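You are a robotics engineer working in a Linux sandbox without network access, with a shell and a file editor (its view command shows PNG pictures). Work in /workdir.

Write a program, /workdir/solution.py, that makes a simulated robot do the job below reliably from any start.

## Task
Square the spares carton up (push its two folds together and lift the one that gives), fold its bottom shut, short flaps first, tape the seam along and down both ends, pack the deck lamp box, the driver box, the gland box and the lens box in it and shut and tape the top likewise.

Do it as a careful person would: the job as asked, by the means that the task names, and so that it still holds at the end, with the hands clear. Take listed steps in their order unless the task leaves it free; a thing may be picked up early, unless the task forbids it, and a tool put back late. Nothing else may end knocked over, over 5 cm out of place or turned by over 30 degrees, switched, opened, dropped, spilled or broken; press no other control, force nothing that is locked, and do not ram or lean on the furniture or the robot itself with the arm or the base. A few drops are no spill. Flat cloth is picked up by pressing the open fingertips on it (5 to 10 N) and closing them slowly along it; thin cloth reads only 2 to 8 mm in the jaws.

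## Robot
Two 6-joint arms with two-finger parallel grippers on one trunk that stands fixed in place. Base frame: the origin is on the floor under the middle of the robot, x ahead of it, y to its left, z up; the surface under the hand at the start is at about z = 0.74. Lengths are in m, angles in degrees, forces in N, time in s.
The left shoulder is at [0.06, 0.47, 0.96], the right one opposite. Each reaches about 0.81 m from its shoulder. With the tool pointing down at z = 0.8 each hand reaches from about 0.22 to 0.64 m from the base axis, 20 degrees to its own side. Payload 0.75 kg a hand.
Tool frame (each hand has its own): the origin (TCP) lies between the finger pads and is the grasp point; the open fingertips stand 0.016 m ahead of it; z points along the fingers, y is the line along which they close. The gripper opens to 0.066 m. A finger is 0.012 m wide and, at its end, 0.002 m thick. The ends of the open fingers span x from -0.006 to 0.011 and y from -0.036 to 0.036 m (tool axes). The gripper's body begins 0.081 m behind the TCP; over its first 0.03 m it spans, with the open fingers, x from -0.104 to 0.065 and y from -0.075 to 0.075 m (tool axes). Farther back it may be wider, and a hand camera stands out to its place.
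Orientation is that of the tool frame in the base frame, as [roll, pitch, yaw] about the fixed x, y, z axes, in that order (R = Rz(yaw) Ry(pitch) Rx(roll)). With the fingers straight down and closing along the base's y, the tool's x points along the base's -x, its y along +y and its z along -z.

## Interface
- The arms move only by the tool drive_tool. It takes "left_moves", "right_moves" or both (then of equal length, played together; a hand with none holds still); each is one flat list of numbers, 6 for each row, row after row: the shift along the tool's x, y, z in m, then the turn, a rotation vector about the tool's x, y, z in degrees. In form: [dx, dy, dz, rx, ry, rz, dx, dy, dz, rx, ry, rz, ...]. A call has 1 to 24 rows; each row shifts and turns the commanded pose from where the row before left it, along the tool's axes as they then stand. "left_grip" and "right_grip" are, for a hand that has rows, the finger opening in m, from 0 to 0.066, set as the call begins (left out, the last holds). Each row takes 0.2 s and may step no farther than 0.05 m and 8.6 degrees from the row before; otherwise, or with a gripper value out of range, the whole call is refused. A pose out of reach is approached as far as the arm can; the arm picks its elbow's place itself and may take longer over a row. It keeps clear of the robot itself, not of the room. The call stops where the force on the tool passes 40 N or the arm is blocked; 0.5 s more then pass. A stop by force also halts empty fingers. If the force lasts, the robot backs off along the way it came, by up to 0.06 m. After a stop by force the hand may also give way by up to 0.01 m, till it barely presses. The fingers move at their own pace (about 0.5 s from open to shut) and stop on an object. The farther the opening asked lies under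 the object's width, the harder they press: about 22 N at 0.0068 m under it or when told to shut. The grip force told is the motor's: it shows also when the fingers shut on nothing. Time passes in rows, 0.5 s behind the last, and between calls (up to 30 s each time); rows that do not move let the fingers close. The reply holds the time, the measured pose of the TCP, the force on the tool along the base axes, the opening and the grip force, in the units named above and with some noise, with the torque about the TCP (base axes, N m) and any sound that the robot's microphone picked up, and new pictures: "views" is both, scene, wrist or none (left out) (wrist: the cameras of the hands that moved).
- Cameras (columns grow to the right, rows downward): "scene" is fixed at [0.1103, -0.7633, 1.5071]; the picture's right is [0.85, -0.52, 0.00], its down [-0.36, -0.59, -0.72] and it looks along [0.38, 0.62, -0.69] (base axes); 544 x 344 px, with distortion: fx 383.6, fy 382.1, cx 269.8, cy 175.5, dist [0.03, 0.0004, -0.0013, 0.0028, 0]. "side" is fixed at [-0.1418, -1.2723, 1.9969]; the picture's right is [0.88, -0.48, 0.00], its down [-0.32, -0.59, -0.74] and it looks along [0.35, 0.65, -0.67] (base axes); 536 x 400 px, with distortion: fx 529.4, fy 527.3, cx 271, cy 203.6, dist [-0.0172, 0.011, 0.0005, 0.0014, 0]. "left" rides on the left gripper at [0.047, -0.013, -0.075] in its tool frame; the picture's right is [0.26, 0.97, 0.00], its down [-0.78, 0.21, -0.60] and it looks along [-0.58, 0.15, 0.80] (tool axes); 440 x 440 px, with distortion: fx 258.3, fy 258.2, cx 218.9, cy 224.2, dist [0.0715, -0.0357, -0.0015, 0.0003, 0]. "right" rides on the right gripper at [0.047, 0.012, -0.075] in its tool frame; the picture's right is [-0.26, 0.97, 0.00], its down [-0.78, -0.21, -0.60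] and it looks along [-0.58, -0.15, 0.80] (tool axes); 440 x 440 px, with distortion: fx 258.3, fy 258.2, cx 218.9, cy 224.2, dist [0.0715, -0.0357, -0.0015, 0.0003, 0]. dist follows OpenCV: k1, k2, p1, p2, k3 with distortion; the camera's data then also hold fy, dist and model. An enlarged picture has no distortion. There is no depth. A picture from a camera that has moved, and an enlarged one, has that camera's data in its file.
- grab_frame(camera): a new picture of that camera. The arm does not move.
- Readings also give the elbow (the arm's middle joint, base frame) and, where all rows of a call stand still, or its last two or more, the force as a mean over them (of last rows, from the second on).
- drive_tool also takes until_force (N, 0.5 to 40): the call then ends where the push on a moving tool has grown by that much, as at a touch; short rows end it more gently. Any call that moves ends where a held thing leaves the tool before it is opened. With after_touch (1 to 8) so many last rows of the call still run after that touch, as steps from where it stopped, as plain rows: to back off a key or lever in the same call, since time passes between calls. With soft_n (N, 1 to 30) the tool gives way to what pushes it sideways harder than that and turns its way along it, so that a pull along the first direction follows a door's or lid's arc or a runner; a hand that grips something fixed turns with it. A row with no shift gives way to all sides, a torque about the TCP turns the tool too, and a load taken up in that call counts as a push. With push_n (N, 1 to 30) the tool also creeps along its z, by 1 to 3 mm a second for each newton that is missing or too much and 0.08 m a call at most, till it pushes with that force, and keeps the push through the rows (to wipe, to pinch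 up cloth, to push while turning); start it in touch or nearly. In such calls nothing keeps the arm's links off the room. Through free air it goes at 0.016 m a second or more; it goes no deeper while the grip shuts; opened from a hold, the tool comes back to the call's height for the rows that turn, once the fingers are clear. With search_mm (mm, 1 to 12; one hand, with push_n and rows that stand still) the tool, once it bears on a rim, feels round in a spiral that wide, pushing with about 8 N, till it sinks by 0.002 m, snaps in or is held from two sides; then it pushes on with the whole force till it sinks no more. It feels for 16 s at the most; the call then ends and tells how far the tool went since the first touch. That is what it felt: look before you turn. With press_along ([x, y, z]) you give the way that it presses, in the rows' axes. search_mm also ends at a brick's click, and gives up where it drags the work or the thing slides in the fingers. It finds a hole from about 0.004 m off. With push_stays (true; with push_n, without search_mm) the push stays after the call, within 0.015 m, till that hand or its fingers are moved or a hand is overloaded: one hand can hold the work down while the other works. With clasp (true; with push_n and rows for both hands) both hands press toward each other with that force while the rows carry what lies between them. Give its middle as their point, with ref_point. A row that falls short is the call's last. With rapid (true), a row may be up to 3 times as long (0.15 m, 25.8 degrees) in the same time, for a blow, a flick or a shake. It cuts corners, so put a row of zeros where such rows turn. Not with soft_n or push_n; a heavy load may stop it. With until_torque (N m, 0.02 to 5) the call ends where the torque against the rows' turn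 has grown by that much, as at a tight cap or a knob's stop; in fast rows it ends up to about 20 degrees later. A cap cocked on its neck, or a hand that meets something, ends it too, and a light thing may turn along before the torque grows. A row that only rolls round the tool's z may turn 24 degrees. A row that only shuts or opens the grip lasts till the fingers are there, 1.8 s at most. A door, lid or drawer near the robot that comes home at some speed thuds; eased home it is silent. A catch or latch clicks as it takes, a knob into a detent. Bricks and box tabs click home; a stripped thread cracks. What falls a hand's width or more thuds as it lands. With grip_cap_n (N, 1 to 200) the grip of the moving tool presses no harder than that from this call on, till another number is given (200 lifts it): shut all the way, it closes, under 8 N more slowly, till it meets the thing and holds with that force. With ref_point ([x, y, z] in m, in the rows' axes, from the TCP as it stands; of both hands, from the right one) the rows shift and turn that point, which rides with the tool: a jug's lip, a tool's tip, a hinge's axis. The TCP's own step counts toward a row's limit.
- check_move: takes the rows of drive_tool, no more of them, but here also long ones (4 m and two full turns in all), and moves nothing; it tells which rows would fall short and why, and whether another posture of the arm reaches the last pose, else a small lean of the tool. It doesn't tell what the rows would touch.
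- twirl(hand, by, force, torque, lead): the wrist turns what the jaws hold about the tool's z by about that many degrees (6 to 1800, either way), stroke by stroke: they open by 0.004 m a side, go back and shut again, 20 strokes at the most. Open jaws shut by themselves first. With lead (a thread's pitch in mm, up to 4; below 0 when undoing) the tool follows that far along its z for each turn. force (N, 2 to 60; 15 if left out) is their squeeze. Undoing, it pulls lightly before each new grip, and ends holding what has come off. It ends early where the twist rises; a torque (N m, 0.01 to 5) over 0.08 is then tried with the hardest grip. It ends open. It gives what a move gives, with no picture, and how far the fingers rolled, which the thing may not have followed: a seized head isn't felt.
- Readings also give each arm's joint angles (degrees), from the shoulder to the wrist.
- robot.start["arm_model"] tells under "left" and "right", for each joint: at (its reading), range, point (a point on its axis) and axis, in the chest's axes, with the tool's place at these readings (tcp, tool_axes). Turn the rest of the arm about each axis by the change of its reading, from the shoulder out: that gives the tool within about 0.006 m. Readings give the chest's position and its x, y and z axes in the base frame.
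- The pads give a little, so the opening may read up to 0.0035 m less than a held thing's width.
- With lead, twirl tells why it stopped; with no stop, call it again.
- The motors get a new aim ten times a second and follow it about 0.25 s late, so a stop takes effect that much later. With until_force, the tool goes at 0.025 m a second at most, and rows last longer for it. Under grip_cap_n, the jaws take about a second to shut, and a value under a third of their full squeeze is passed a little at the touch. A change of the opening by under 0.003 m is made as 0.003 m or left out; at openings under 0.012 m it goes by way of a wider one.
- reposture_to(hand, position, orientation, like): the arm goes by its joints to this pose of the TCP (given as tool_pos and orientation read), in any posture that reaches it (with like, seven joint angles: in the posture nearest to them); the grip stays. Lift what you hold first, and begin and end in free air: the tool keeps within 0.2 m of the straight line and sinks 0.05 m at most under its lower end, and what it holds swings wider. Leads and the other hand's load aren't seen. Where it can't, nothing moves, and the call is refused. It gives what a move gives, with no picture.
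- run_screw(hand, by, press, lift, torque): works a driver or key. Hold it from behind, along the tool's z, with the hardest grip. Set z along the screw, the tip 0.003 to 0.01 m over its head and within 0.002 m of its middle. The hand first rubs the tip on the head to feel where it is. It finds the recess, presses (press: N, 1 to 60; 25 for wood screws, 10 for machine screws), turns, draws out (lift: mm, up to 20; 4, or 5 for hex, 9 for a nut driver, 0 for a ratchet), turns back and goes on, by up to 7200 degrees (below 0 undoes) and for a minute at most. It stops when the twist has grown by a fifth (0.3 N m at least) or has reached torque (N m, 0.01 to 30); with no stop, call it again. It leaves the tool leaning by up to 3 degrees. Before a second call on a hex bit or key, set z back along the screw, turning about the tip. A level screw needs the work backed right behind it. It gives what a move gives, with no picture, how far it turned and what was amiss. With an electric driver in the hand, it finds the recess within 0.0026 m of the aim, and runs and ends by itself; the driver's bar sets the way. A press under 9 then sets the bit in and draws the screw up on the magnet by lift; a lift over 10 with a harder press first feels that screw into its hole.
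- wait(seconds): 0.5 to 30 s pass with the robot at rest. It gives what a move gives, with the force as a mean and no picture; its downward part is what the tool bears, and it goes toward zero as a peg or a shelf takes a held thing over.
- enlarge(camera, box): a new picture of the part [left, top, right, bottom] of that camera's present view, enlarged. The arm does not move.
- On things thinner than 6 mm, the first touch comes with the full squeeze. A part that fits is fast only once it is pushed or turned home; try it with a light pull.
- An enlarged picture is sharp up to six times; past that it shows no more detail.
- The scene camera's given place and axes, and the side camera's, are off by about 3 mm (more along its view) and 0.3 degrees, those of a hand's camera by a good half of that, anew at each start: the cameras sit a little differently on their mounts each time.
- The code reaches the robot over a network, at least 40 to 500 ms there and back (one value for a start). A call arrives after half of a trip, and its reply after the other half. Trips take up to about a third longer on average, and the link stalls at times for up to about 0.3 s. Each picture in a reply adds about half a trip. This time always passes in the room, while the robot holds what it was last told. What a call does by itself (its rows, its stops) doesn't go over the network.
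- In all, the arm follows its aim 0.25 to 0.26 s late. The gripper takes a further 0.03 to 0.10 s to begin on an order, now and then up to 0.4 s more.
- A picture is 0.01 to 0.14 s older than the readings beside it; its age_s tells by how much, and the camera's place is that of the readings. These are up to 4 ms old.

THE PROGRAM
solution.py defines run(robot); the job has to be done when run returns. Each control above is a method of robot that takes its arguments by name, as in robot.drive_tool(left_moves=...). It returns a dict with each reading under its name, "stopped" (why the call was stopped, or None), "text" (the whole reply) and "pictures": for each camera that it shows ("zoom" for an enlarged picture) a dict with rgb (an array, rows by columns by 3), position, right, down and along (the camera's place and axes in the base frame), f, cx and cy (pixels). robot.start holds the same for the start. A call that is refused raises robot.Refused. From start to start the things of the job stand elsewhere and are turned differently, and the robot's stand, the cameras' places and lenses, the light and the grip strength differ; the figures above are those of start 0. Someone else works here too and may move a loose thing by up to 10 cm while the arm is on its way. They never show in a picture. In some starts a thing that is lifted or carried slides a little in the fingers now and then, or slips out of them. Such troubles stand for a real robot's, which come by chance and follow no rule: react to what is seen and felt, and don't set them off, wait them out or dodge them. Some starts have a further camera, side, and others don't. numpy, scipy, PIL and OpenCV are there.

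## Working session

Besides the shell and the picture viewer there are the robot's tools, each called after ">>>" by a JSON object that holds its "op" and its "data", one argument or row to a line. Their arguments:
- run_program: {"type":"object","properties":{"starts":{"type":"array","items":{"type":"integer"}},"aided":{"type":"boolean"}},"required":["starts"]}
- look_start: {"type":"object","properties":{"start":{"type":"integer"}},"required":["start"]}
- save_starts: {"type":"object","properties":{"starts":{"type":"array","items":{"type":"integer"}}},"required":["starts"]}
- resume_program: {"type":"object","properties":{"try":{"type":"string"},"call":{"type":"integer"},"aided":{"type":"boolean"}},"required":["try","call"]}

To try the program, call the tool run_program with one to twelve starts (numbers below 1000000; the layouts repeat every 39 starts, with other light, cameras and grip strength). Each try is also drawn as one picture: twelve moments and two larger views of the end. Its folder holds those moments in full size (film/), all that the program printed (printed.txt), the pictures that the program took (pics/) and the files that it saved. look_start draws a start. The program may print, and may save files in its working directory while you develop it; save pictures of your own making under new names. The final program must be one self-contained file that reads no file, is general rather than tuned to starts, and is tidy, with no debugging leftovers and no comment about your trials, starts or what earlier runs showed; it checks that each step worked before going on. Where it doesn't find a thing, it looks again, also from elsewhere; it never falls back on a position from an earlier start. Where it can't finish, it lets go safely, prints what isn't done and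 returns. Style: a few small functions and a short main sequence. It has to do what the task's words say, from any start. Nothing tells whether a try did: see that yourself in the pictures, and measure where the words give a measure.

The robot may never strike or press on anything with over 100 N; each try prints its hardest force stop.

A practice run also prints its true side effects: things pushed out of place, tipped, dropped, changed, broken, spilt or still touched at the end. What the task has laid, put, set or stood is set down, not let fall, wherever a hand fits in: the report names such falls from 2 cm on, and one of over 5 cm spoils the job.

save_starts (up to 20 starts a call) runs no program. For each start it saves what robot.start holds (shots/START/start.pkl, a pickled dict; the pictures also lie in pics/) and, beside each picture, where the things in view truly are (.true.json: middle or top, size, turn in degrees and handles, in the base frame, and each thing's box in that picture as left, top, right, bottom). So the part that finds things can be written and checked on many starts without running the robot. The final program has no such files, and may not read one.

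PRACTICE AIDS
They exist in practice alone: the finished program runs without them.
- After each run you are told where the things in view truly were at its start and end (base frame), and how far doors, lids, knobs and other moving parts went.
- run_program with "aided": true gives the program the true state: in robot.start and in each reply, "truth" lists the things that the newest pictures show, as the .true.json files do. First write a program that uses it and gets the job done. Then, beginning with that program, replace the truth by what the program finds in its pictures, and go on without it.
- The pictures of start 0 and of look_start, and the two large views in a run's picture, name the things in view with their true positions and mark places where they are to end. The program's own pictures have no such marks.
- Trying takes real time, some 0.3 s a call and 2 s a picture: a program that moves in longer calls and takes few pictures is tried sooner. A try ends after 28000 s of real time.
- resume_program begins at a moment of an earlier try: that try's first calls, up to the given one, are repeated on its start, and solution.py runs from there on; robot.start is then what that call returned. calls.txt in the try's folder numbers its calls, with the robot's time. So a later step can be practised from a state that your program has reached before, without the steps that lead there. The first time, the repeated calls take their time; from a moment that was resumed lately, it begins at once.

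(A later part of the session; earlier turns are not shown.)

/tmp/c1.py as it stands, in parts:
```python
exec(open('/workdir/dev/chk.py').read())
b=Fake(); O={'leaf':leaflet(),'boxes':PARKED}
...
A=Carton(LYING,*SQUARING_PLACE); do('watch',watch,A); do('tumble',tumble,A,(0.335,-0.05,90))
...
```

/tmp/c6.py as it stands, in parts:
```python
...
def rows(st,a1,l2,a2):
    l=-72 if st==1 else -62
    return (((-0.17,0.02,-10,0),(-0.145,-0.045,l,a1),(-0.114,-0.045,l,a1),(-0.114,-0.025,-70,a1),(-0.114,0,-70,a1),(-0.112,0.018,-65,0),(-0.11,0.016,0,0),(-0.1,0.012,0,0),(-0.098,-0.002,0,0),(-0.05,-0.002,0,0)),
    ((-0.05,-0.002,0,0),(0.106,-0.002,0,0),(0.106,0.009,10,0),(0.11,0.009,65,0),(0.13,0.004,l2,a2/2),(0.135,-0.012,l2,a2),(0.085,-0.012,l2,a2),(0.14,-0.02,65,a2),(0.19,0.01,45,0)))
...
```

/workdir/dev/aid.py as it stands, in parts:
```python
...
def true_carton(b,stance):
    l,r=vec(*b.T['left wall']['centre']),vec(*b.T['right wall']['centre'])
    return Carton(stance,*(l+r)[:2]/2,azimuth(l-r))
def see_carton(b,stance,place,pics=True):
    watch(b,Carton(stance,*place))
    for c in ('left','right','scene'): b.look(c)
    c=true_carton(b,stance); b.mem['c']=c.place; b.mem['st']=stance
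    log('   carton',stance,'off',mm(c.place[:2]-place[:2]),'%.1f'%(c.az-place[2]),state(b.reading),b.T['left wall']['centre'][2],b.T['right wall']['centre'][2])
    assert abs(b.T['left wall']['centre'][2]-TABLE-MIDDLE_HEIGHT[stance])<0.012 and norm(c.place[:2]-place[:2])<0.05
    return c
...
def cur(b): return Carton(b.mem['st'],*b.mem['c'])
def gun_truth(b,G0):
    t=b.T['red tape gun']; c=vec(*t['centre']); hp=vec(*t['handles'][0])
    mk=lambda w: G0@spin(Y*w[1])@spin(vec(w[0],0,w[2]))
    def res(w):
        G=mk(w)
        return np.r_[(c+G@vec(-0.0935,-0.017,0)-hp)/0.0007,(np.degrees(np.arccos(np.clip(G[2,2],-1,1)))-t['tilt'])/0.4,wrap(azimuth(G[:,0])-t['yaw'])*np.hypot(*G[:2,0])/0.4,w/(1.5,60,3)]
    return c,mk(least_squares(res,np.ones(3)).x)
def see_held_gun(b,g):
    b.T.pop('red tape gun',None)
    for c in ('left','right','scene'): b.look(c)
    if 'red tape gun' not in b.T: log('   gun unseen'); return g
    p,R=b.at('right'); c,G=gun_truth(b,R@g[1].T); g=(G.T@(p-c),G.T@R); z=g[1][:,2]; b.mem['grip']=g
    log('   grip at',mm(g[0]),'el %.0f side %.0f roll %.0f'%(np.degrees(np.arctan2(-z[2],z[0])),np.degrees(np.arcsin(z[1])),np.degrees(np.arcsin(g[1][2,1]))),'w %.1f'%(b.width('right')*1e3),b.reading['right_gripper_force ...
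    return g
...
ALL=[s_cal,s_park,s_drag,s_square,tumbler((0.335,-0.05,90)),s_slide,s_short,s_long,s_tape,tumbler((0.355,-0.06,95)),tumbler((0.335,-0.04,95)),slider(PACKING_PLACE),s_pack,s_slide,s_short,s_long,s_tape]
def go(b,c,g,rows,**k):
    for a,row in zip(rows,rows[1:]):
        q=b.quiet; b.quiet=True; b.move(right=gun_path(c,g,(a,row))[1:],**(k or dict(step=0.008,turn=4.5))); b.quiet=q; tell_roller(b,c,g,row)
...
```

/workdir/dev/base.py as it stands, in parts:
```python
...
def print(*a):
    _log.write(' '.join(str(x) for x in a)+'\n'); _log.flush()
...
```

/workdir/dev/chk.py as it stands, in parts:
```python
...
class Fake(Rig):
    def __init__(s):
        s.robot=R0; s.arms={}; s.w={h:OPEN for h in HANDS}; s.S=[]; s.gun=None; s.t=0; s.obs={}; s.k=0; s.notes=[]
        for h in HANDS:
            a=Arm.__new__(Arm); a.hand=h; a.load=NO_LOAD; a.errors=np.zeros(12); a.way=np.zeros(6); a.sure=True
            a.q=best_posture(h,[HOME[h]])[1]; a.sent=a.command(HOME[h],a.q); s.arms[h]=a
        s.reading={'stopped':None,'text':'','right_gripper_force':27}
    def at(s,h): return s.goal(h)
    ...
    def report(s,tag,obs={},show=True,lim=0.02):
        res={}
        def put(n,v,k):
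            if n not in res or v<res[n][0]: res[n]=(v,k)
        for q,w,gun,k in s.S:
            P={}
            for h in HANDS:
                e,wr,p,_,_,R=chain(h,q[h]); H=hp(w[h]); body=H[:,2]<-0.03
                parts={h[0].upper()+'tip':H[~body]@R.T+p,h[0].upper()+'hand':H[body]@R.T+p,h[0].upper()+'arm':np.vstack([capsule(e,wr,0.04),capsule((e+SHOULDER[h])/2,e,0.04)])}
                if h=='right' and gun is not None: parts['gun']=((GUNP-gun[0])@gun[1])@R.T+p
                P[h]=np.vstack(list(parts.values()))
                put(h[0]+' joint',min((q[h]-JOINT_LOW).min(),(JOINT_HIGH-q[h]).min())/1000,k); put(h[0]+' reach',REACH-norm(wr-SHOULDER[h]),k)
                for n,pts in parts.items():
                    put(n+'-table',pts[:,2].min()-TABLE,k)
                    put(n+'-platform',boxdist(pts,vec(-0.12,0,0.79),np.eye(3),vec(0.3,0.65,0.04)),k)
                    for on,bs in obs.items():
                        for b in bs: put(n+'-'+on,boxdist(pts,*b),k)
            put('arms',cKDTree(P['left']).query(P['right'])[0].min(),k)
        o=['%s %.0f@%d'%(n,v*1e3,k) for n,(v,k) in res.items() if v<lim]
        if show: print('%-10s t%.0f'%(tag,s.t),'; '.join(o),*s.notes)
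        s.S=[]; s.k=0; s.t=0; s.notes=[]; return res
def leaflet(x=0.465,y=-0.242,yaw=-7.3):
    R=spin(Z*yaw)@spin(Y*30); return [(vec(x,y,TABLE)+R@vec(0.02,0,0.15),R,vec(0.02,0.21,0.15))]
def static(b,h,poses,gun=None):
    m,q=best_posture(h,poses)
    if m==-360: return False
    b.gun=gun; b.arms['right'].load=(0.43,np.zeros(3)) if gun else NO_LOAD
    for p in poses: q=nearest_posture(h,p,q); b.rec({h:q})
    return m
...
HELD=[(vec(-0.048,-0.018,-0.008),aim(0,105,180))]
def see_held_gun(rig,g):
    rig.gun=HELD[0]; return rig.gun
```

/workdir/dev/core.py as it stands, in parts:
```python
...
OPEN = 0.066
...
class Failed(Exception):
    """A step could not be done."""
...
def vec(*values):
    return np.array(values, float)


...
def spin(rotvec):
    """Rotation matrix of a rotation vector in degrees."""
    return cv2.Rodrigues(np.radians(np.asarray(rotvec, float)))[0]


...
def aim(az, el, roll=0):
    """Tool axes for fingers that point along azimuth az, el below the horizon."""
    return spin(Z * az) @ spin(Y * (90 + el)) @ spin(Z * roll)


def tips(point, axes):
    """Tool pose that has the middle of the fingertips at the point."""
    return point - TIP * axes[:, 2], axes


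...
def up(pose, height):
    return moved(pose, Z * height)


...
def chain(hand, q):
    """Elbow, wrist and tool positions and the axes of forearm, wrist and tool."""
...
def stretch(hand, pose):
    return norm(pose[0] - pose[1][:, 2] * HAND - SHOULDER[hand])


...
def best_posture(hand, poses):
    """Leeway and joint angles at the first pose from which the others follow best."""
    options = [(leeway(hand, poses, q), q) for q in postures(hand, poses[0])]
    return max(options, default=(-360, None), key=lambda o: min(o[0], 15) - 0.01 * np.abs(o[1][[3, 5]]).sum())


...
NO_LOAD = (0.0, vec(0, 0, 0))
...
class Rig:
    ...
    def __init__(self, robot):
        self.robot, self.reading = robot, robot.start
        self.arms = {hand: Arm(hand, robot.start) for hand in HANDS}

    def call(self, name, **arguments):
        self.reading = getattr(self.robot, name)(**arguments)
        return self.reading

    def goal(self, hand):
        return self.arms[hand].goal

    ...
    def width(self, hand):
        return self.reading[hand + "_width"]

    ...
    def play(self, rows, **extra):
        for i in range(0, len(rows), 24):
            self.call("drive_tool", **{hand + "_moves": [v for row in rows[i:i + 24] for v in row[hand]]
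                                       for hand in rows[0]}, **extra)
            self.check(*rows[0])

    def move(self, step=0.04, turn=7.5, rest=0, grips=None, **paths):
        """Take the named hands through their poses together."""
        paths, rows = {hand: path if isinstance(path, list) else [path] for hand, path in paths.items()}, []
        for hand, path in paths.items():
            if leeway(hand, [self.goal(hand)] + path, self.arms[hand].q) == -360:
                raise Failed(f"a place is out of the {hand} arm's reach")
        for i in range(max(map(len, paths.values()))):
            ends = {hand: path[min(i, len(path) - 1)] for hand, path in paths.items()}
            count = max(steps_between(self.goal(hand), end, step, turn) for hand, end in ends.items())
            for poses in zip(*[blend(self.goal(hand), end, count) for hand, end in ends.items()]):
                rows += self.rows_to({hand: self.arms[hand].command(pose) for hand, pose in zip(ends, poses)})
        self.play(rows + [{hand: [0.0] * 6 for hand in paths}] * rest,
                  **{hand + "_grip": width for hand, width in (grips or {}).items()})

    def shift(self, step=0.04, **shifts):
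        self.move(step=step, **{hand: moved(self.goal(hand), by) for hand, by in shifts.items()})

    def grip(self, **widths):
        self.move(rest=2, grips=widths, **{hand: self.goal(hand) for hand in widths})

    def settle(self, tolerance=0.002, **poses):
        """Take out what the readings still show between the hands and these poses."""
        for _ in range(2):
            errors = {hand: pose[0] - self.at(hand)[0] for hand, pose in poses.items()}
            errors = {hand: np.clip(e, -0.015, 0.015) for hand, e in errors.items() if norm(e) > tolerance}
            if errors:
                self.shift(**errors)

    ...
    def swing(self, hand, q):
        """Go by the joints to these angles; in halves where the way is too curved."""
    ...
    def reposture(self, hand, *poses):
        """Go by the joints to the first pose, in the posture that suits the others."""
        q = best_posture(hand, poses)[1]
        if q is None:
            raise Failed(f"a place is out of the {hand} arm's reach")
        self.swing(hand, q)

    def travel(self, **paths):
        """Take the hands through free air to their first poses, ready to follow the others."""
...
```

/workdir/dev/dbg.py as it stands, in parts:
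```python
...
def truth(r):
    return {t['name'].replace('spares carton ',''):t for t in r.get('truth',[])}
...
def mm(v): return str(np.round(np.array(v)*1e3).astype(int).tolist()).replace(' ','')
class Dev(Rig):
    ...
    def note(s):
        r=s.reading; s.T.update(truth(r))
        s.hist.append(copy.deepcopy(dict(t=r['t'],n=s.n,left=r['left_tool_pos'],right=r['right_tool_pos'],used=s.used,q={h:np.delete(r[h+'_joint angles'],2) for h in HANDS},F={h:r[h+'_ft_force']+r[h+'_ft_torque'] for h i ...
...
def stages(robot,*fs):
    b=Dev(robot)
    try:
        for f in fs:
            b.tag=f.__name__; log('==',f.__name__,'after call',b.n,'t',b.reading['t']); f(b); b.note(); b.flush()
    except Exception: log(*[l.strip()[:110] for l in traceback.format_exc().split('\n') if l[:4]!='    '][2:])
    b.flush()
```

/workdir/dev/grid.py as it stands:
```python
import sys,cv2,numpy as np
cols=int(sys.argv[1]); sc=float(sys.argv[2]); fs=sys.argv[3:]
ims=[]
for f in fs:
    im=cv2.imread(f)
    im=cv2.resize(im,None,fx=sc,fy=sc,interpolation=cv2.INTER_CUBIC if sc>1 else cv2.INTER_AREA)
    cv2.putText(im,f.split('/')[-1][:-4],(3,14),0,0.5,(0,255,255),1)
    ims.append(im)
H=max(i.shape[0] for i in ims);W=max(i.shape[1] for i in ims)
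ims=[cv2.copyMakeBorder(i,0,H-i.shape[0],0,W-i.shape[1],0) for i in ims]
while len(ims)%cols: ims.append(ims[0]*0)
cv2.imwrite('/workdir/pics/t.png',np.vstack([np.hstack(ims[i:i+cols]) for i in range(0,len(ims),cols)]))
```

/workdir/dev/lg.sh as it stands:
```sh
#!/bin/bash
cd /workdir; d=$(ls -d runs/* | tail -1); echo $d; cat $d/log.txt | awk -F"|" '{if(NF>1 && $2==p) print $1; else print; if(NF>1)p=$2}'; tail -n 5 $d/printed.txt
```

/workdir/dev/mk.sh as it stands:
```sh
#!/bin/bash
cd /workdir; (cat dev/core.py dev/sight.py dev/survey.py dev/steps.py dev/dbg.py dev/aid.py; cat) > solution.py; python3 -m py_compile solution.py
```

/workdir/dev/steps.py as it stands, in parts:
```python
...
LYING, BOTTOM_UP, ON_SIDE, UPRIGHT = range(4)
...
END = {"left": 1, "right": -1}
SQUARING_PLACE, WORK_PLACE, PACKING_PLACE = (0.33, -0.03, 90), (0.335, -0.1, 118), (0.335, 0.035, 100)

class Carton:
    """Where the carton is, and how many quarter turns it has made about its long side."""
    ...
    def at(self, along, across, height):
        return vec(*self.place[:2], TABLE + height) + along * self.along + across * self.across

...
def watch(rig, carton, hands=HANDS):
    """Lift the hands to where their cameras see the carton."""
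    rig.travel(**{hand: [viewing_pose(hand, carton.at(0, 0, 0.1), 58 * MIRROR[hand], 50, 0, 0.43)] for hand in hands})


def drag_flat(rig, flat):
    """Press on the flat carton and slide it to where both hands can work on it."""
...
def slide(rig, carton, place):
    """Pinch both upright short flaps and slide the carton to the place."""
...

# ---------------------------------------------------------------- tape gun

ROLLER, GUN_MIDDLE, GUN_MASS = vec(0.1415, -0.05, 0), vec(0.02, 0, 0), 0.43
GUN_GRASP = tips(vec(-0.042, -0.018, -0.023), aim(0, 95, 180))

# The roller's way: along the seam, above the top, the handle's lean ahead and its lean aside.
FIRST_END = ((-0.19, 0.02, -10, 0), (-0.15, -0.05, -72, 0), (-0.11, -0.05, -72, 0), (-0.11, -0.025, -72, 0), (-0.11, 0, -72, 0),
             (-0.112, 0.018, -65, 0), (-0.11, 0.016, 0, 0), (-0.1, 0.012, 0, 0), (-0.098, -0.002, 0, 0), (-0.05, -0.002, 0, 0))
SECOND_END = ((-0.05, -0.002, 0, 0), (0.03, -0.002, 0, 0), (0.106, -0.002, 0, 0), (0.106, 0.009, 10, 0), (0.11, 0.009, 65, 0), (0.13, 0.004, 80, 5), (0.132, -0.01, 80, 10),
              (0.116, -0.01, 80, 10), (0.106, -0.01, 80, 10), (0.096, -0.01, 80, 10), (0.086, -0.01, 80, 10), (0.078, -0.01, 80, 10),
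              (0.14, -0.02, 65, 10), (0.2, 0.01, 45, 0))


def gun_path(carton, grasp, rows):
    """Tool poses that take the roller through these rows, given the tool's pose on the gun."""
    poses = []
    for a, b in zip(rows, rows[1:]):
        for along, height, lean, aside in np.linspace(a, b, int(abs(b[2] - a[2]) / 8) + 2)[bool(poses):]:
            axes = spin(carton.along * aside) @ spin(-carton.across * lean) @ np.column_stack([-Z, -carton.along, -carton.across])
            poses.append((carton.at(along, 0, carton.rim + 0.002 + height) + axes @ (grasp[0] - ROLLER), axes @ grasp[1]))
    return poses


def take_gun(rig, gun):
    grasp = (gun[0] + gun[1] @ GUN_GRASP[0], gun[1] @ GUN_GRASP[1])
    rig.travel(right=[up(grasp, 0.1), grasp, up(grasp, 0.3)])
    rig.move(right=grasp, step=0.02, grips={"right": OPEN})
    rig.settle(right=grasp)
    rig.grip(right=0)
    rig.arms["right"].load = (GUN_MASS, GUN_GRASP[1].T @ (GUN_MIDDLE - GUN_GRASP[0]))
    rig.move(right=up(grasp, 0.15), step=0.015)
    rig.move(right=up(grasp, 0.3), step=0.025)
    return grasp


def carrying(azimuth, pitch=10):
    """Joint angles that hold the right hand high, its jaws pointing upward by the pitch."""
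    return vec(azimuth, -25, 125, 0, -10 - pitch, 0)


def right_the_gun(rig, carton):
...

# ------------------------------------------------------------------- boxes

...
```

```bash
cd /workdir; cp dev/steps.py dev/steps_070.py; python3 - <<'E'
s=open('dev/steps.py').read()
a=s.index('# ---------------------------------------------------------------- tape gun'); b=s.index('# ------------------------------------------------------------------- boxes')
new='''# ---------------------------------------------------------------- tape gun

ROLLER, GUN_MIDDLE, GUN_MASS, GUN_SQUEEZE = vec(0.1415, -0.05, 0), vec(0.02, 0, 0), 0.43, 24
GUN_GRASP = tips(vec(-0.042, -0.018, -0.023), aim(0, 95, 180))
WALL, LEG = 0.126, 0.046


class Roller:
    """The roller of the held tape gun. Its rows give its place along the seam, its height over the top,
    and how the handle leans ahead and aside."""

    def __init__(self, rig, carton, grasp):
        self.rig, self.carton, self.grasp, self.row = rig, carton, grasp, vec(-0.17, 0.02, -10, 0)

    def pose(self, row):
        c, (along, height, lean, aside) = self.carton, row
        axes = spin(c.along * aside) @ spin(-c.across * lean) @ np.column_stack([-Z, -c.along, -c.across])
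        return c.at(along, 0, c.rim + 0.002 + height) + axes @ (self.grasp[0] - ROLLER), axes @ self.grasp[1]

    def path(self, *rows):
        return [self.pose(row) for a, b in zip((self.row, *rows), rows)
                for row in np.linspace(a, b, int(abs(b[2] - a[2]) / 8) + 2)[1:]]

    def go(self, *rows, step=0.008):
        """Follow the rows; tells whether tape was heard to come off the roll."""
        self.rig.heard = ""
        self.rig.move(right=self.path(*rows), step=step, turn=4.5)
        self.row = vec(*rows[-1])
        return "rip" in self.rig.heard

    def nudge(self, along=0.0, height=0.0):
        return self.go(self.row + (along, height, 0, 0))

    def where(self, grasp=None):
        """Place along the seam and height by the readings."""
        (point, axes), (at, turn), c = self.rig.at("right"), grasp or self.grasp, self.carton
        off = point + axes @ turn.T @ (ROLLER - at) - c.at(0, 0, c.rim + 0.002)
        return off @ c.along, off[2]


def take_gun(rig, gun):
    grasp = (gun[0] + gun[1] @ GUN_GRASP[0], gun[1] @ GUN_GRASP[1])
    rig.travel(right=[up(grasp, 0.1), grasp, up(grasp, 0.3)])
    rig.move(right=grasp, step=0.02, grips={"right": OPEN})
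    rig.settle(right=grasp)
    rig.grip(right=0, squeeze=GUN_SQUEEZE)
    rig.arms["right"].load = (GUN_MASS, GUN_GRASP[1].T @ (GUN_MIDDLE - GUN_GRASP[0]))
    rig.move(right=up(grasp, 0.15), step=0.015)
    rig.move(right=up(grasp, 0.3), step=0.025)


def carrying(azimuth, pitch=10):
    """Joint angles that hold the right hand high, its jaws pointing upward by the pitch."""
    return vec(azimuth, -25, 125, 0, -10 - pitch, 0)


def right_the_gun(rig, carton):
    """Point the jaws upward till the drooping gun has sunk square to them, and bring it to the carton."""
    roller, pitch = Roller(rig, carton, GUN_GRASP), 58
    for _ in range(3):
        rig.swing("right", carrying(0, pitch))
        rig.call("wait", seconds=1.5)
        rig.reposture("right", *roller.path(roller.row, (-WALL, -LEG, -65, 6), (0, 0, 0, 0), (WALL, 0, 78, 15)))
        roller.grasp = see_held_gun(rig, GUN_GRASP)
        droop = np.degrees(np.arcsin(roller.grasp[1][0, 2]))
        if droop < 4:
            return roller
        pitch = min(pitch + droop + 5, 88)
    raise Failed("the tape gun sits askew in the hand")


def return_gun(rig, gun, grasp):
    pose = (gun[0] + gun[1] @ grasp[0], gun[1] @ grasp[1])
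    rig.reposture("right", up(pose, 0.3), pose)
    rig.move(right=up(pose, 0.16), step=0.03)
    rig.move(right=up(pose, 0.004), step=0.01)
    rig.arms["right"].load = NO_LOAD
    rig.move(right=pose)
    rig.grip(right=OPEN)
    rig.move(right=up(pose, 0.15))


def hold_flaps(rig, carton):
    """Press both long flaps flat with the open left fingers, either side of the seam."""
    path = [tips(carton.at(0.01, 0, carton.rim + height), aim(carton.az + 180, 45)) for height in (0.1, 0.055, -0.03)]
    rig.travel(left=path)
    rig.move(left=path[1], grips={"left": OPEN})
    rig.move(left=path[2], step=0.008)
    return rig.at("left")[0][2] < path[2][0][2] + 0.042


def hold_aside(rig, carton):
    """Move the left hand's hold off the seam, out of the roller's way."""
    def pose(along, across, height):
        return tips(carton.at(along, across, carton.rim + height), aim(carton.az + 118, 45))

    rig.move(left=[up(rig.goal("left"), 0.07), pose(0.07, 0.07, 0.04), pose(0.04, 0.058, 0.02)], grips={"left": 0})
    rig.move(left=pose(0.04, 0.058, -0.03), step=0.01)


def tape_first_end(roller):
    """Push the roller against the near end till the tape takes, roll it up the wall and onto the top."""
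    lean = -62 if roller.carton.stance == UPRIGHT else -70
    roller.go(roller.row, (-WALL - 0.02, -LEG, lean, 6), step=0.02)
    stuck = roller.nudge(0.019) or any(roller.nudge(0.003) for _ in range(9))
    along = roller.row[0] + 0.003
    roller.go((along, -LEG, lean, 6), (along + 0.001, -0.025, -70, 6), (along + 0.002, 0, -70, 6),
              (-0.112, 0.022, -65, 0), (-0.11, 0.022, 0, 0), (-0.104, 0.02, 0, 0))
    return stuck


def tape_along(roller, to):
    """Bear down on the roller and run it along the seam."""
    for _ in range(4):
        missing = 0.013 - (roller.where()[1] - roller.row[1])
        if missing > 0.002:
            roller.nudge(height=-missing)
    return roller.go((to, roller.row[1], 0, 0))


def tape_second_end(rig, roller):
    """Push the roller against the far end: the gun gives way in the jaws, so that it runs down the wall."""
    top = roller.where()[1] - 0.011
    roller.go((0.106, top + 0.011, 10, 0), (0.11, top + 0.011, 65, 0), (0.13, top + 0.006, 78, 8),
              (0.136, top - 0.01, 78, 15), (0.106, top - 0.01, 78, 15))
    for _ in range(5):
        roller.nudge(-0.007)
        if roller.where(see_held_gun(rig, roller.grasp))[1] - top < -LEG:
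            break
    roller.go((0.14, -0.02, 65, 15), (0.19, 0.01, 45, 0), (0.19, 0.07, 45, 0), step=0.012)


def tape_seam(rig, carton, gun):
    take_gun(rig, gun)
    roller = right_the_gun(rig, carton)
    log(hold_flaps(rig, carton))
    log(tape_first_end(roller))
    roller.grasp = see_held_gun(rig, roller.grasp)
    log(tape_along(roller, -0.05))
    hold_aside(rig, carton)
    log(tape_along(roller, 0.03), tape_along(roller, 0.106))
    tape_second_end(rig, roller)
    rig.swing("right", carrying(rig.arms["right"].q[0] - 10))
    rig.swing("right", carrying(0))
    rig.shift(left=Z * 0.13)
    return_gun(rig, gun, see_held_gun(rig, roller.grasp))


'''
s=s[:a]+new+s[b:]
s=s.replace("(0.335, -0.1, 118)","(0.315, -0.125, 112)")
s=s.replace("""50, 0, 0.43)] for hand in hands})
""","""50, 0, 0.43)] for hand in hands})
    if any(rig.width(hand) < OPEN - 0.005 for hand in hands):
        rig.grip(**{hand: OPEN for hand in hands})
""")
open('dev/steps.py','w').write(s)
s=open('dev/core.py').read()
s=s.replace("""        self.robot, self.reading = robot, robot.start
""","""        self.robot, self.reading, self.heard = robot, robot.start, ""
""")
s=s.replace("""        self.reading = getattr(self.robot, name)(**arguments)
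""","""        self.reading = getattr(self.robot, name)(**arguments)
        self.heard += "".join(line for line in self.reading["text"].splitlines() if "heard" in line)
""")
s=s.replace("def move(self, step=0.04, turn=7.5, rest=0, grips=None, **paths):","def move(self, step=0.04, turn=7.5, rest=0, grips=None, squeeze=None, **paths):")
s=s.replace("""        self.play(rows + [{hand: [0.0] * 6 for hand in paths}] * rest,
                  **{hand + "_grip": width for hand, width in (grips or {}).items()})
""","""        self.play(rows + [{hand: [0.0] * 6 for hand in paths}] * rest, **({"grip_cap_n": squeeze} if squeeze else {}),
                  **{hand + "_grip": width for hand, width in (grips or {}).items()})
""")
s=s.replace("""    def grip(self, **widths):
        self.move(rest=2, grips=widths, **{hand: self.goal(hand) for hand in widths})
""","""    def grip(self, squeeze=200, **widths):
        self.move(rest=2 if squeeze == 200 else 6, grips=widths, squeeze=squeeze, **{hand: self.goal(hand) for hand in widths})
""")
open('dev/core.py','w').write(s)
s=open('dev/chk.py').read()
s=s.replace("s.reading={'stopped'","s.heard='rip'; s.reading={'stopped'")
s+='''
def log(*a): pass
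def _where(s,grasp=None):
    return s.row[0],(max(s.row[1],0.011) if abs(s.row[0])<0.11 and abs(s.row[2])<20 else s.row[1]-(0.04 if s.row[0]<0.086 and s.row[2]>70 else 0))
Roller.where=_where
_go=Roller.go
Roller.go=lambda s,*r,**k:(_go(s,*r,**k),s.row[0]>-0.118)[1]
'''
open('dev/chk.py','w').write(s)
s=open('dev/aid.py').read()
s=s[:s.index('def go(b,c,g')]+'''
_go=Roller.go
def _go2(s,*rows,**k):
    b=s.rig; q=b.quiet; b.quiet=True; r=_go(s,*rows,**k); b.quiet=q
    if TELL: tell_roller(b,s.carton,s.grasp,np.round(s.row,3).tolist())
    else: log('go',b.n,np.round(s.row,3).tolist(),mm(s.where()),'w%.1f'%(b.width('right')*1e3))
    return r
Roller.go=_go2; TELL=True
def tell_roller(b,c,g,row):
    b.T.update(truth(b.robot.grab_frame(camera='right'))); b.T.update(truth(b.robot.grab_frame(camera='scene'))); b.n+=2; b.note()
    p,R=b.at('right'); o=c.at(0,0,c.rim+0.002); A=np.array([c.along,c.across,Z]); gc,G=gun_truth(b,R@g[1].T); ct=true_carton(b,c.stance)
    f=lambda G:'%.0f'%np.degrees(np.arctan2(-G[:,0]@c.along,-G[2,0]))
    log('go',b.n,row,'true',mm(A@(gc+G@ROLLER-o)),f(G),'c',mm(A@(ct.at(0,0,c.rim+0.002)-o))[:-3],'%.0f'%(ct.az-c.az),'read',mm(A@(p+R@g[1].T@(ROLLER-g[0])-o)),f(R@g[1].T),'w%.1f'%(b.width('right')*1e3))
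'''
open('dev/aid.py','w').write(s)
E
python3 /tmp/c1.py
```

```text
watch      t2 
tumble     t18 l joint 9@3; Lhand-boxes 9@3; r joint 19@7 jump r k1 [ -46.   20.   48.  -86. -176.  -24.]
watch      t8 r joint 19@1 jump r k1 [ 49. -24. -28. 109. 186. -88.]
slide      t11 
watch      t3 
short      t17 Lhand-c 3@3; Rhand-c 3@3
watch      t4 
long       t15 l reach 15@1; Ltip-c 5@3; Rtip-c 6@3
watch      t6 
tape FAILED a place is out of the left arm's reach k 32
tape       t90 l joint 16@22; l reach 10@21; Ltip-c -40@10; Lhand-c -18@10; r joint 17@17; Rtip-table 5@2; arms 3@29; gun-table 16@4; gun-c -28@28 jump r k1 [-65.  44.  -3. -11. -43. 162.] jump r k6 [  23.  -32.   43.    3. -164. -142.] jump r k7 [20. -1. 24. -2. 31. 11.] jump r k30 [-10. -62.  61. -72.  42. 118.] jump r k31 [-82.   0.   0.   0.   0.   0.]
watch      t7 l joint 16@1; l reach 19@1; Ltip-c -25@1; Lhand-c 6@1 jump r k1 [ 42.  -1. -15.   7. 123. -18.]
tumble     t20 Lhand-platform 12@3; r joint 6@2; gun-table -63@6; gun-leaf -20@2 jump l k1 [  -3.  -17.   77.  -15. -141.   -5.] jump r k2 [ -49.   47.    3. -116. -202.    6.]
watch      t7 r joint 16@1; Rtip-leaf 17@2; gun-leaf -20@2 jump l k1 [ 34.  -8. -57.  79. 166. -32.] jump r k2 [ 46. -36. -20. 113. 190. -87.]
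tumble     t18 Lhand-boxes 11@6; r joint 18@7; gun-table -67@6; gun-leaf -20@2 jump l k1 [ -31.    3.   60.  -77. -164.   32.] jump r k2 [ -47.   26.   39.  -97. -183.  -12.]
watch      t7 r joint 18@1; gun-leaf -13@2 jump l k1 [ 38. -12. -53.  81. 167. -29.] jump r k2 [ 48. -36. -22. 110. 187. -80.]
slide      t11 
watch      t3 
pack       t20 Ltip-table 10@3; Lhand-wall 5@7; Lhand-flap -3@7; Larm-flap 19@7
pack       t19 Lhand-wall 10@6; Lhand-flap 5@8
pack       t19 Ltip-table 16@2; Lhand-wall 5@6; Lhand-flap -2@6
pack       t20 Ltip-table 14@2; Lhand-wall 3@6; Lhand-flap -3@6; Larm-flap 15@6
watch      t4 
slide      t12 
watch      t3 
short      t17 Lhand-c 3@3; Rhand-c 3@3; gun-c -12@3
watch      t4 
long       t15 Ltip-c 5@3; Rtip-c 6@3; gun-platform 6@3; gun-c -11@3; arms 3@3
watch      t6 
tape       t104 l joint 10@22; l reach 8@32; Ltip-c -40@10; Lhand-c -18@10; r joint 4@17; Rtip-table 3@36; Rhand-platform 9@25; gun-table 1@11; gun-c -28@28; arms 7@29 jump r k1 [-65.  44.  -3. -11. -43. 162.] jump r k6 [  23.  -32.   43.    3. -164. -142.] jump r k7 [20. 14. 31. -1.  9. 11.] jump r k30 [-10. -66.  55. -67.  46. 106.] jump r k31 [-82.   0.   0.   0.   0.   0.] jump r k33 [-21.  36. -48.  -9. 124. 143.]
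watch      t7 l joint 18@1; l reach 8@1 jump r k1 [  62.  -43.   12.   16.   26. -165.]
```

```bash
cd /workdir; python3 - <<'E'
s=open('dev/steps.py').read()
s=s.replace("    rig.shift(left=Z * 0.13)\n","    rig.shift(left=Z * 0.1 + carton.along * 0.06)\n")
open('dev/steps.py','w').write(s)
s=open('dev/chk.py').read()
s=s.replace("""            put('arms',cKDTree(P['left']).query(P['right'])[0].min(),k)
""","""            for ln,lp in PP['left'].items():
                tr=cKDTree(lp)
                for rn,rp in PP['right'].items(): put(ln+'/'+rn,tr.query(rp)[0].min(),k)
""").replace("P[h]=np.vstack(list(parts.values()))","PP[h]=parts").replace("            P={}\n","            PP={}\n")
open('dev/chk.py','w').write(s)
E
cat > /tmp/c5.py <<'E'
exec(open('/workdir/dev/chk.py').read())
for st in (1,3):
  for el in (90,102):
    b=Fake(); B=Carton(st,*WORK_PLACE); HELD[0]=(vec(-0.047,-0.018,-0.009),aim(0,el,180)); b.gun=GUN_GRASP
    try: tape_seam(b,B,(vec(0.44,-0.6,0.769),spin(Z*15)))
    except Failed as e: print(e,b.k)
    b.notes=[]; b.report('%d el%d'%(st,el),dict(leaf=leaflet()),lim=0.025)
E
python3 /tmp/c5.py
```

```text
1 el90     t105 l joint 16@22; l reach 10@21; r joint 13@25; r reach 15@29; Rtip-table 4@36; gun-table 6@35; Lhand/gun 24@24; Larm/gun 3@29
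1 el102    t105 l joint 16@22; l reach 10@21; r joint 19@17; Rtip-table 2@36; gun-table 6@35; Lhand/gun 24@24; Larm/gun 3@29
3 el90     t104 l joint 10@22; l reach 21@21; r joint 9@25; r reach 24@25; Rtip-table 4@36; Rhand-platform 14@25; gun-table 1@14; gun-leaf 3@11; Lhand/gun 24@24; Larm/gun 7@29
3 el102    t104 l joint 10@22; l reach 21@21; r joint 6@17; Rtip-table 2@36; Rhand-platform 10@26; gun-table 1@12; gun-leaf 3@11; Lhand/gun 24@24; Larm/gun 7@29
```

```bash
cd /workdir; sed -i 's/(0.19, 0.01, 45, 0), (0.19, 0.07, 45, 0), step=0.012)/(0.19, 0.01, 45, 0), (0.16, 0.06, 20, 0), step=0.012)/' dev/steps.py; python3 /tmp/c5.py; cat > /tmp/r.py <<'E'
def s_mv(b):
    b.quiet=True; c=cur(b); slide(b,c,WORK_PLACE); see_carton(b,c.stance,WORK_PLACE)
def run(robot): stages(robot,*ALL[5:9])
E
dev/mk.sh < /tmp/r.py
```

```text
1 el90     t107 l joint 16@22; l reach 10@21; r joint 13@25; r reach 20@25; Rtip-table 4@36; gun-table 6@35; Lhand/gun 24@24; Larm/gun 3@29
1 el102    t107 l joint 16@22; l reach 10@21; r joint 19@17; Rtip-table 2@36; gun-table 6@35; Lhand/gun 24@24; Larm/gun 3@29
3 el90     t106 l joint 10@22; l reach 21@21; r joint 9@25; r reach 24@25; Rtip-table 4@36; Rhand-platform 14@25; gun-table 1@14; gun-leaf 3@11; Lhand/gun 24@24; Larm/gun 7@29
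3 el102    t106 l joint 10@22; l reach 21@21; r joint 6@17; Rtip-table 2@36; Rhand-platform 10@26; gun-table 1@12; gun-leaf 3@11; Lhand/gun 24@24; Larm/gun 7@29
```

>>> {"op": "resume_program", "data": {
  "try": "064_start24",
  "call": 115,
  "aided": true
}}

```text
start 24: the program ran to its end; ended at 340 s after 130 calls; force stops 0; side effects: wj carton back bottom is still touched; wj gun is still touched; picture: runs/071_start24/film.png
truly, at the start (base frame, m): spares carton middle [0.458, -0.149, 0.742], turned -87.0 degrees; deck lamp box middle [0.38, 0.061, 0.761], turned -162.0 degrees; spares carton inside top [0.413, -0.152, 0.818], turned -87.0 degrees; driver box middle [0.463, 0.025, 0.755], turned -79.0 degrees; gland box middle [0.562, 0.067, 0.756], turned -96.0 degrees; lens box middle [0.618, 0.202, 0.753], turned 140.0 degrees; spares carton back bottom flap middle [0.377, -0.304, 0.751], turned to 0.0 degrees (shut 90.0, open 0.0); spares carton front bottom flap middle [0.369, -0.154, 0.742], turned to 0.0 degrees (shut 90.0, open 0.0); spares carton left bottom flap middle [0.371, -0.119, 0.748], turned to 0.0 degrees (shut 90.0, open 0.0); spares carton right bottom flap middle [0.383, -0.339, 0.744], turned to -0.0 degrees (shut 90.0, open 0.0); spares carton back wall middle [0.466, -0.299, 0.751], turned to 178.0 degrees (shut 90.0, open 0.0); spares carton left wall middle [0.456, -0.114, 0.748], turned to 2.0 degrees (shut 90.0, open 0.0); spares carton right wall middle [0.468, -0.334, 0.744], turned to 2.0 degrees (shut 90.0, open 0.0); spares carton back top flap middle [0.554, -0.294, 0.751], turned to 0.0 degrees (shut 90.0, open 0.0); spares carton front top flap middle [0.546, -0.144, 0.742], turned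 to 0.0 degrees (shut 90.0, open 0.0); spares carton left top flap middle [0.54, -0.109, 0.748], turned to 0.0 degrees (shut 90.0, open 0.0)
truly, at the end (base frame, m): spares carton middle [0.24, -0.148, 0.866], turned -69.0 degrees; deck lamp box middle [0.436, 0.282, 0.761], turned -180.0 degrees; spares carton inside top [0.312, -0.121, 0.911], turned -69.0 degrees; driver box middle [0.516, 0.285, 0.755], turned -89.0 degrees; gland box middle [0.357, 0.28, 0.756], turned -180.0 degrees; lens box middle [0.276, 0.28, 0.753], turned 90.0 degrees; spares carton back bottom flap middle [0.348, -0.109, 0.917], turned to 90.3 degrees (shut 90.0, open 0.0); red tape gun middle [0.247, 0.1, 1.031], turned -71.0 degrees; spares carton back wall middle [0.384, -0.095, 0.866], turned to 90.6 degrees (shut 90.0, open 0.0); spares carton front bottom flap middle [0.276, -0.135, 0.917], turned to 90.3 degrees (shut 90.0, open 0.0); spares carton right bottom flap middle [0.339, -0.19, 0.913], turned to 90.0 degrees (shut 90.0, open 0.0); spares carton back top flap middle [0.384, -0.095, 0.778], turned to 0.8 degrees (shut 90.0, open 0.0); spares carton right wall middle [0.352, -0.226, 0.866], turned to 89.4 degrees (shut 90.0, open 0.0); spares carton left top flap middle [0.272, -0.017, 0.782], turned to -0.0 degrees (shut 90.0, open 0.0); spares carton front top flap middle [0.241, -0.148, 0.778], turned to 1.0 degrees (shut 90.0, open 0.0); spares carton right top flap middle [0.352, -0.226, 0.782], turned to -0.0 degrees (shut 90.0, open 0.0)
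truly, parts that move: spares carton back bottom flap turns from 90 (shut) to 0 (open) degrees: 0 at the start, 0 to 90.3 on the way, 90.3 at the end; spares carton front bottom flap turns from 90 (shut) to 0 (open) degrees: 0 at the start, 0 to 90.3 on the way, 90.3 at the end; spares carton left bottom flap turns from 90 (shut) to 0 (open) degrees: 0 at the start, -9.5 to 141.3 on the way, 90 at the end; spares carton right bottom flap turns from 90 (shut) to 0 (open) degrees: -0 at the start, -11.1 to 145.5 on the way, 90 at the end; spares carton back wall turns from 90 (shut) to 0 (open) degrees: 178 at the start, 90.4 to 178 on the way, 90.6 at the end; spares carton left wall turns from 90 (shut) to 0 (open) degrees: 2 at the start, 2 to 89.6 on the way, 89.4 at the end; spares carton right wall turns from 90 (shut) to 0 (open) degrees: 2 at the start, 2 to 89.6 on the way, 89.4 at the end; spares carton back top flap turns from 90 (shut) to 0 (open) degrees: 0 at the start, 0 to 2.4 on the way, 0.8 at the end
```

```bash
cd /workdir; dev/lg.sh | cut -c1-190
```

```text
runs/071_start24
resumed 0.0040 ../064_start24/hist.pkl call 115
== s_slide after call 115 t 188.5
   carton 1 off [-2,3] 0.9 | rw 88 c[0.241,-0.15,0.866] y-67 t90 0.866 0.866
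== s_short after call 125 t 202.2
#129 wait | lbf 141 rbf 145 rw 88 c[0.24,-0.15,0.866] y-67 t90
   carton 1 off [-1,-2] -0.6 | lbf 84 rbf 86 rw 88 c[0.24,-0.15,0.866] y-68 t90 0.866 0.866
== s_long after call 136 t 224.0
#149 wait | bbf 86 btf 2 fbf 80 lbf 89 rbf 89 rw 90 c[0.242,-0.15,0.866] y-69 t90
True
   carton 1 off [1,1] -1.6 | bbf 47 fbf 44 lbf 87 rbf 87 rw 89 c[0.241,-0.149,0.866] y-69 t90 0.866 0.866
== s_tape after call 156 t 251.3
#157 R[269,-568,1003] e[-1,-1,1] F[-4,3,-2]  | bbf 47 fbf 44 lbf 87 rbf 87 rw 89 c[0.241,-0.149,0.866] y-69 t90
   gun [0.504, -0.61, 0.769] 33.0 0
#160 R[480,-647,860] e[0,0,-1] F[-6,2,-1]  | bbf 47 fbf 44 lbf 87 lw 89 rbf 87 c[0.241,-0.149,0.866] y-69 t90
#161 R[481,-649,762] e[2,-2,0] F[2,0,2]  
#162 R[480,-648,763] e[2,-3,1] F[6,-2,-4]  
#163 R[479,-648,764] e[1,-2,3] F[1,0,0] w22  
#164 R[480,-646,911] e[0,1,-1] F[0,-1,-7] w22  
#165 R[481,-647,1061] e[2,0,-1] F[-8,3,-8] w22  
#166 jump R[595,-569,1196] e[1,3,-2] F[7,-1,-2] w22  
#167 jump R[536,-512,1305] e[2,0,-2] F[6,0,-2] w22  
#168 jump R[390,-470,1373] e[2,0,-1] F[6,0,-2] w22  
#169 wait 
#170 jump R[404,-338,1112] e[1,0,-1] F[4,2,-5] w22  | bbf 47 fbf 44 lbf 87 rbf 87 rw 89 c[0.241,-0.149,0.866] y-69 t90
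   grip at [-46,-18,-9] el 97 side 0 roll -0 w 22.0 23.3
#174 L[304,-104,1029] e[-2,-1,0] F[-3,6,-2]  
#175 L[306,-102,985] e[0,1,2] F[0,-1,2]  
#176 L[312,-109,935] e[6,-7,36] F[1,-2,18]  | bbf 90 fbf 90 lbf 90 rbf 90 rw 89 c[0.241,-0.149,0.866] y-69 t90
True
go 179 [-0.146, -0.046, -70.0, 6.0] true [-147,1,-48] -69 c [0,0 0 read [-146,-1,-49] -69 w22.0
go 182 [-0.127, -0.046, -70.0, 6.0] true [-127,4,-45] -70 c [0,0 0 read [-126,3,-46] -70 w22.0
go 185 [-0.124, -0.046, -70.0, 6.0] true [-126,1,-46] -69 c [0,0 0 read [-125,2,-47] -69 w22.0
go 188 [-0.121, -0.046, -70.0, 6.0] true [-126,4,-46] -69 c [0,0 0 read [-125,3,-47] -69 w22.0
   ! #189 heard: rip
go 191 [-0.118, -0.046, -70.0, 6.0] true [-126,4,-46] -69 c [0,0 0 read [-125,5,-46] -69 w22.0
   ! #192 heard: rip
go 196 [-0.104, 0.02, 0.0, 0.0] true [-107,0,22] 0 c [0,0 0 read [-105,0,20] -0 w22.0
True
   grip at [-44,-19,-8] el 98 side -0 roll 0 w 22.0 23.4
go 202 [-0.104, 0.009, 0.0, 0.0] true [-105,1,11] 0 c [0,0 0 read [-104,1,11] -0 w22.0
   ! #203 heard: rip
go 205 [-0.104, -0.002, 0.0, 0.0] true [-102,1,11] -1 c [0,0 0 read [-103,4,10] -1 w22.0
   ! #206 heard: rip
go 208 [-0.05, -0.002, 0.0, 0.0] true [-43,0,12] -2 c [0,0 0 read [-47,5,9] -1 w22.0
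True
#209 L[360,-55,952] e[-1,1,4] F[-7,8,-1] w0  | bbf 90 fbf 90 lbf 90 rbf 90 rw 89 c[0.241,-0.148,0.866] y-69 t90
#210 L[359,-64,936] e[-2,-8,38] F[3,-3,21] w0  | bbf 90 fbf 90 lbf 90 rbf 90 rw 89 c[0.24,-0.148,0.866] y-69 t90
go 213 [-0.05, -0.004, 0.0, 0.0] true [-40,-1,11] -3 c [1,0 -0 read [-44,5,9] -1 w22.0
   ! #214 heard: rip, rip
go 216 [0.03, -0.004, 0.0, 0.0] true [36,1,11] -3 c [1,0 -0 read [33,7,8] -1 w22.0
   ! #217 heard: rip, rip
go 219 [0.106, -0.004, 0.0, 0.0] true [115,-3,8] -3 c [1,0 -0 read [111,3,4] -1 w22.0
True True
   ! #221 heard: rip
go 224 [0.106, -0.017, 78.0, 15.0] true [126,-13,-34] 69 c [1,0 -0 read [114,-3,-18] 76 w23.2
   ! #225 heard: rip
go 227 [0.099, -0.017, 78.0, 15.0] true [126,-13,-42] 66 c [1,0 -0 read [108,-3,-18] 76 w24.0
   grip at [-41,-22,-8] el 99 side -2 roll 1 w 24.0 23.0
go 233 [0.092, -0.017, 78.0, 15.0] true [125,-15,-51] 63 c [1,0 -0 read [101,-3,-19] 76 w25.2
   grip at [-40,-22,-8] el 98 side -3 roll 0 w 25.2 23.3
go 239 [0.085, -0.017, 78.0, 15.0] true [126,-17,-60] 59 c [1,0 -0 read [94,-3,-21] 75 w26.4
   grip at [-40,-23,-7] el 99 side -3 roll 1 w 26.4 22.7
#243 R[232,155,1030] e[0,0,0] F[-1,-8,-7] w26 stopped in row 17 (right hand): the arm was blocked; the commanded pose is  | bbf 90 fbf 90 rbf 90 rw 89 c[0.24,-0.148,0.866] y-69 t90
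File "solution.py", line 1176, in s_tape File "solution.py", line 935, in tape_seam File "solution.py", line 923, in tape_second_end File "solution.py", line 1194, in _go2 File "solution.py"
```

```bash
cd /workdir; grep "#243" runs/071_start24/log.txt; tail -3 runs/071_start24/calls.txt | cut -c1-700; ls runs/071_start24/film | tail -4; python3 dev/grid.py 2 1 runs/071_start24/film/$(ls runs/071_start24/film | tail -2 | head -1) runs/071_start24/film/$(ls runs/071_start24/film | tail -1)
```

```text
#243 R[232,155,1030] e[0,0,0] F[-1,-8,-7] w26 stopped in row 17 (right hand): the arm was blocked; the commanded pose is  | bbf 90 fbf 90 rbf 90 rw 89 c[0.24,-0.148,0.866] y-69 t90
241 336.2 s grab_frame
242 336.3 s grab_frame
243 340.1 s drive_tool
08_318s.png
09_333s.png
10_335s.png
11_340s.png
```

View /workdir/pics/t.png

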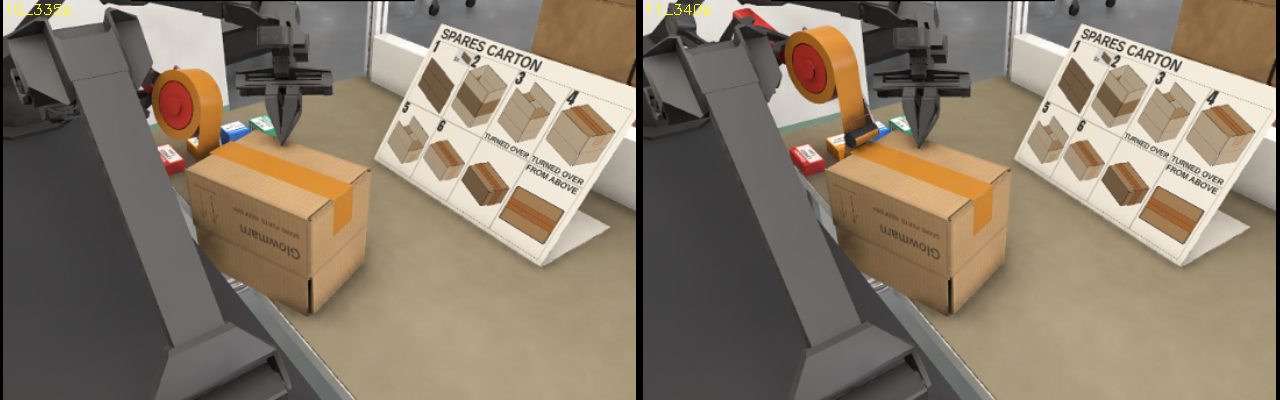

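```bash
cd /workdir; python3 - <<'E'
s=open('dev/steps.py').read()
a=s.index('def tape_second_end'); b=s.index('def tape_seam')
s=s[:a]+'''def tape_second_end(rig, roller):
    """Push the roller against the far end: the gun gives way in the jaws, so that it runs down the wall."""
    roller.go((0.1, 0.011, 10, 0), (0.108, 0.011, 65, 0), (0.13, 0.005, 78, 8), (0.136, -0.013, 78, 15), (0.106, -0.013, 78, 15))
    for _ in range(6):
        roller.nudge(-0.006)
        grasp = see_held_gun(rig, roller.grasp)
        if roller.where(grasp)[1] < -LEG:
            break
    roller.grasp, roller.row = grasp, vec(WALL + 0.01, -LEG, 60, 15)
    roller.go((0.17, -0.05, 45, 12), (0.245, -0.06, 20, 5), (0.19, 0.03, 5, 0), step=0.012)


'''+s[b:]
s=s.replace("tape_along(roller, 0.106))","tape_along(roller, 0.098))")
open('dev/steps.py','w').write(s)
s=open('dev/chk.py').read()
s=s.replace("""    rig.gun=HELD[0]; return rig.gun""","""    rig.gun=HELD[0]
    if rig.k>24: rig.gun=(rig.gun[0],spin(Z*TW[0])@rig.gun[1])
    return rig.gun
TW=[-16]""")
s=s.replace("return s.row[0],(max","""if grasp: return 0,_w0(s,grasp)[1]+(0.05 if s.row[0]>0.09 else 0)
    return s.row[0],(max""").replace("def _where","_w0=Roller.where\ndef _where").replace("-(0.04 if s.row[0]<0.086 and s.row[2]>70 else 0)","")
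open('dev/chk.py','w').write(s)
E
cat > /tmp/c8.py <<'E'
exec(open('/workdir/dev/chk.py').read())
b=Fake(); B=Carton(1,*WORK_PLACE); r=Roller(b,B,HELD[0]); p=r.pose((0.09,-0.013,78,15)); b.at=lambda h:p
for t in(-16,16): print(_w0(r,(HELD[0][0],spin(Z*t)@HELD[0][1])))
E
python3 /tmp/c8.py; python3 /tmp/c5.py
```

```text
(np.float64(0.07743520154883915), np.float64(0.03722504311752639))
(np.float64(0.1164103173952697), np.float64(-0.05793409233808333))
1 el90     t111 l joint 16@22; l reach 10@21; r joint 13@25; r reach 21@25; Rtip-table 4@39; gun-table 6@38; Ltip/gun 19@32; Lhand/gun 21@32; Larm/gun 2@32
1 el102    t111 l joint 16@22; l reach 10@21; r joint 13@39; Rtip-table 2@39; gun-table 6@38; Ltip/gun 19@32; Lhand/gun 21@32; Larm/gun 2@32
3 el90     t111 l joint 10@22; l reach 21@21; r joint 9@25; r reach 24@25; Rtip-table 4@39; Rhand-platform 11@25; gun-table 1@14; gun-platform 14@32; gun-leaf 3@11; Ltip/gun 19@32; Lhand/gun 21@32; Larm/gun 2@32
3 el102    t111 l joint 10@22; l reach 21@21; r joint 6@17; Rtip-table 2@39; Rhand-platform 7@28; gun-table 1@12; gun-platform 14@32; gun-leaf 3@11; Ltip/gun 19@32; Lhand/gun 21@32; Larm/gun 2@32
```

```bash
cd /workdir; sed -i 's/TW=\[-16\]/TW=[16]/' dev/chk.py; python3 /tmp/c5.py
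```

```text
1 el90     t107 l joint 16@22; l reach 10@21; r joint 13@25; r reach 21@25; Rtip-table 4@36; gun-table 6@35; Lhand/gun 23@29; Larm/gun 2@29
1 el102    t107 l joint 16@22; l reach 10@21; r joint 19@17; Rtip-table 2@36; gun-table 6@35; Lhand/gun 23@29; Larm/gun 2@29
3 el90     t107 l joint 10@22; l reach 21@21; r joint 9@25; r reach 24@25; Rtip-table 4@36; Rhand-platform 11@25; gun-table 1@14; gun-platform 14@29; gun-leaf 3@11; Lhand/gun 23@29; Larm/gun 2@29
3 el102    t107 l joint 10@22; l reach 21@21; r joint 6@17; Rtip-table 2@36; Rhand-platform 7@28; gun-table 1@12; gun-platform 14@29; gun-leaf 3@11; Lhand/gun 23@29; Larm/gun 2@29
```

```bash
cd /workdir; cat > /tmp/c8.py <<'E'
exec(open('/workdir/dev/chk.py').read())
g=(HELD[0][0],spin(Z*16)@aim(0,97,180))
for st in (1,3):
 for yaw,el in ((118,45),(135,45),(118,35)):
  b=Fake(); B=Carton(st,*WORK_PLACE); r=Roller(b,B,g)
  lp=tips(B.at(0.04,0.058,B.rim+0.005),aim(B.az+yaw,el)); m,q=best_posture('left',[lp]); 
  if q is None: print(st,yaw,el,'no'); continue
  b.arms['left'].q=q; b.w['left']=0; o=[]
  for row in ((0.136,-0.046,60,15),(0.17,-0.05,45,12),(0.2,-0.06,35,10),(0.245,-0.06,20,5),(0.245,-0.06,20,-5),(0.235,-0.075,25,-10),(0.19,0.03,5,0),(0.16,0.03,-5,0),(0.15,0.03,20,0),(0.11,0.04,0,0)):
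    if static(b,'right',[r.pose(row)],g) is False: o.append('--'); continue
    res=b.report('',show=False); o.append('%.0f/%.0f'%(min(v[0] for k,v in res.items() if '/' in k)*1e3,min(v[0] for k,v in res.items() if 'platf' in k or 'table' in k)*1e3))
  print(st,yaw,el,'%.0f %.3f'%(m,stretch('left',lp)),chain('left',q)[0],chain('left',q)[1],*o)
E
python3 /tmp/c8.py
```

```text
1 118 45 17 0.585 [0.247 0.269 1.095] [0.452 0.051 1.075] 16/69 5/56 4/40 34/26 68/24 81/20 37/115 25/119 29/121 32/136
1 135 45 30 0.543 [0.22  0.291 1.149] [0.413 0.074 1.075] 2/69 8/56 5/40 23/26 48/24 59/20 18/115 16/119 16/121 25/136
1 118 35 17 0.578 [0.256 0.277 1.093] [0.467 0.069 1.046] 24/69 11/56 12/40 48/26 74/24 86/20 50/115 50/119 48/121 37/136
3 118 45 13 0.575 [0.253 0.263 1.075] [0.452 0.051 1.001] 24/26 21/39 7/30 30/14 68/8 81/4 37/51 25/60 29/63 32/81
3 135 45 24 0.532 [0.232 0.278 1.125] [0.413 0.074 1.001] 2/26 8/39 16/30 23/14 48/8 59/4 18/51 16/60 16/63 25/81
3 118 35 12 0.572 [0.264 0.269 1.066] [0.467 0.069 0.972] 26/26 21/39 17/30 41/14 74/8 86/4 50/51 50/60 48/63 37/81
```

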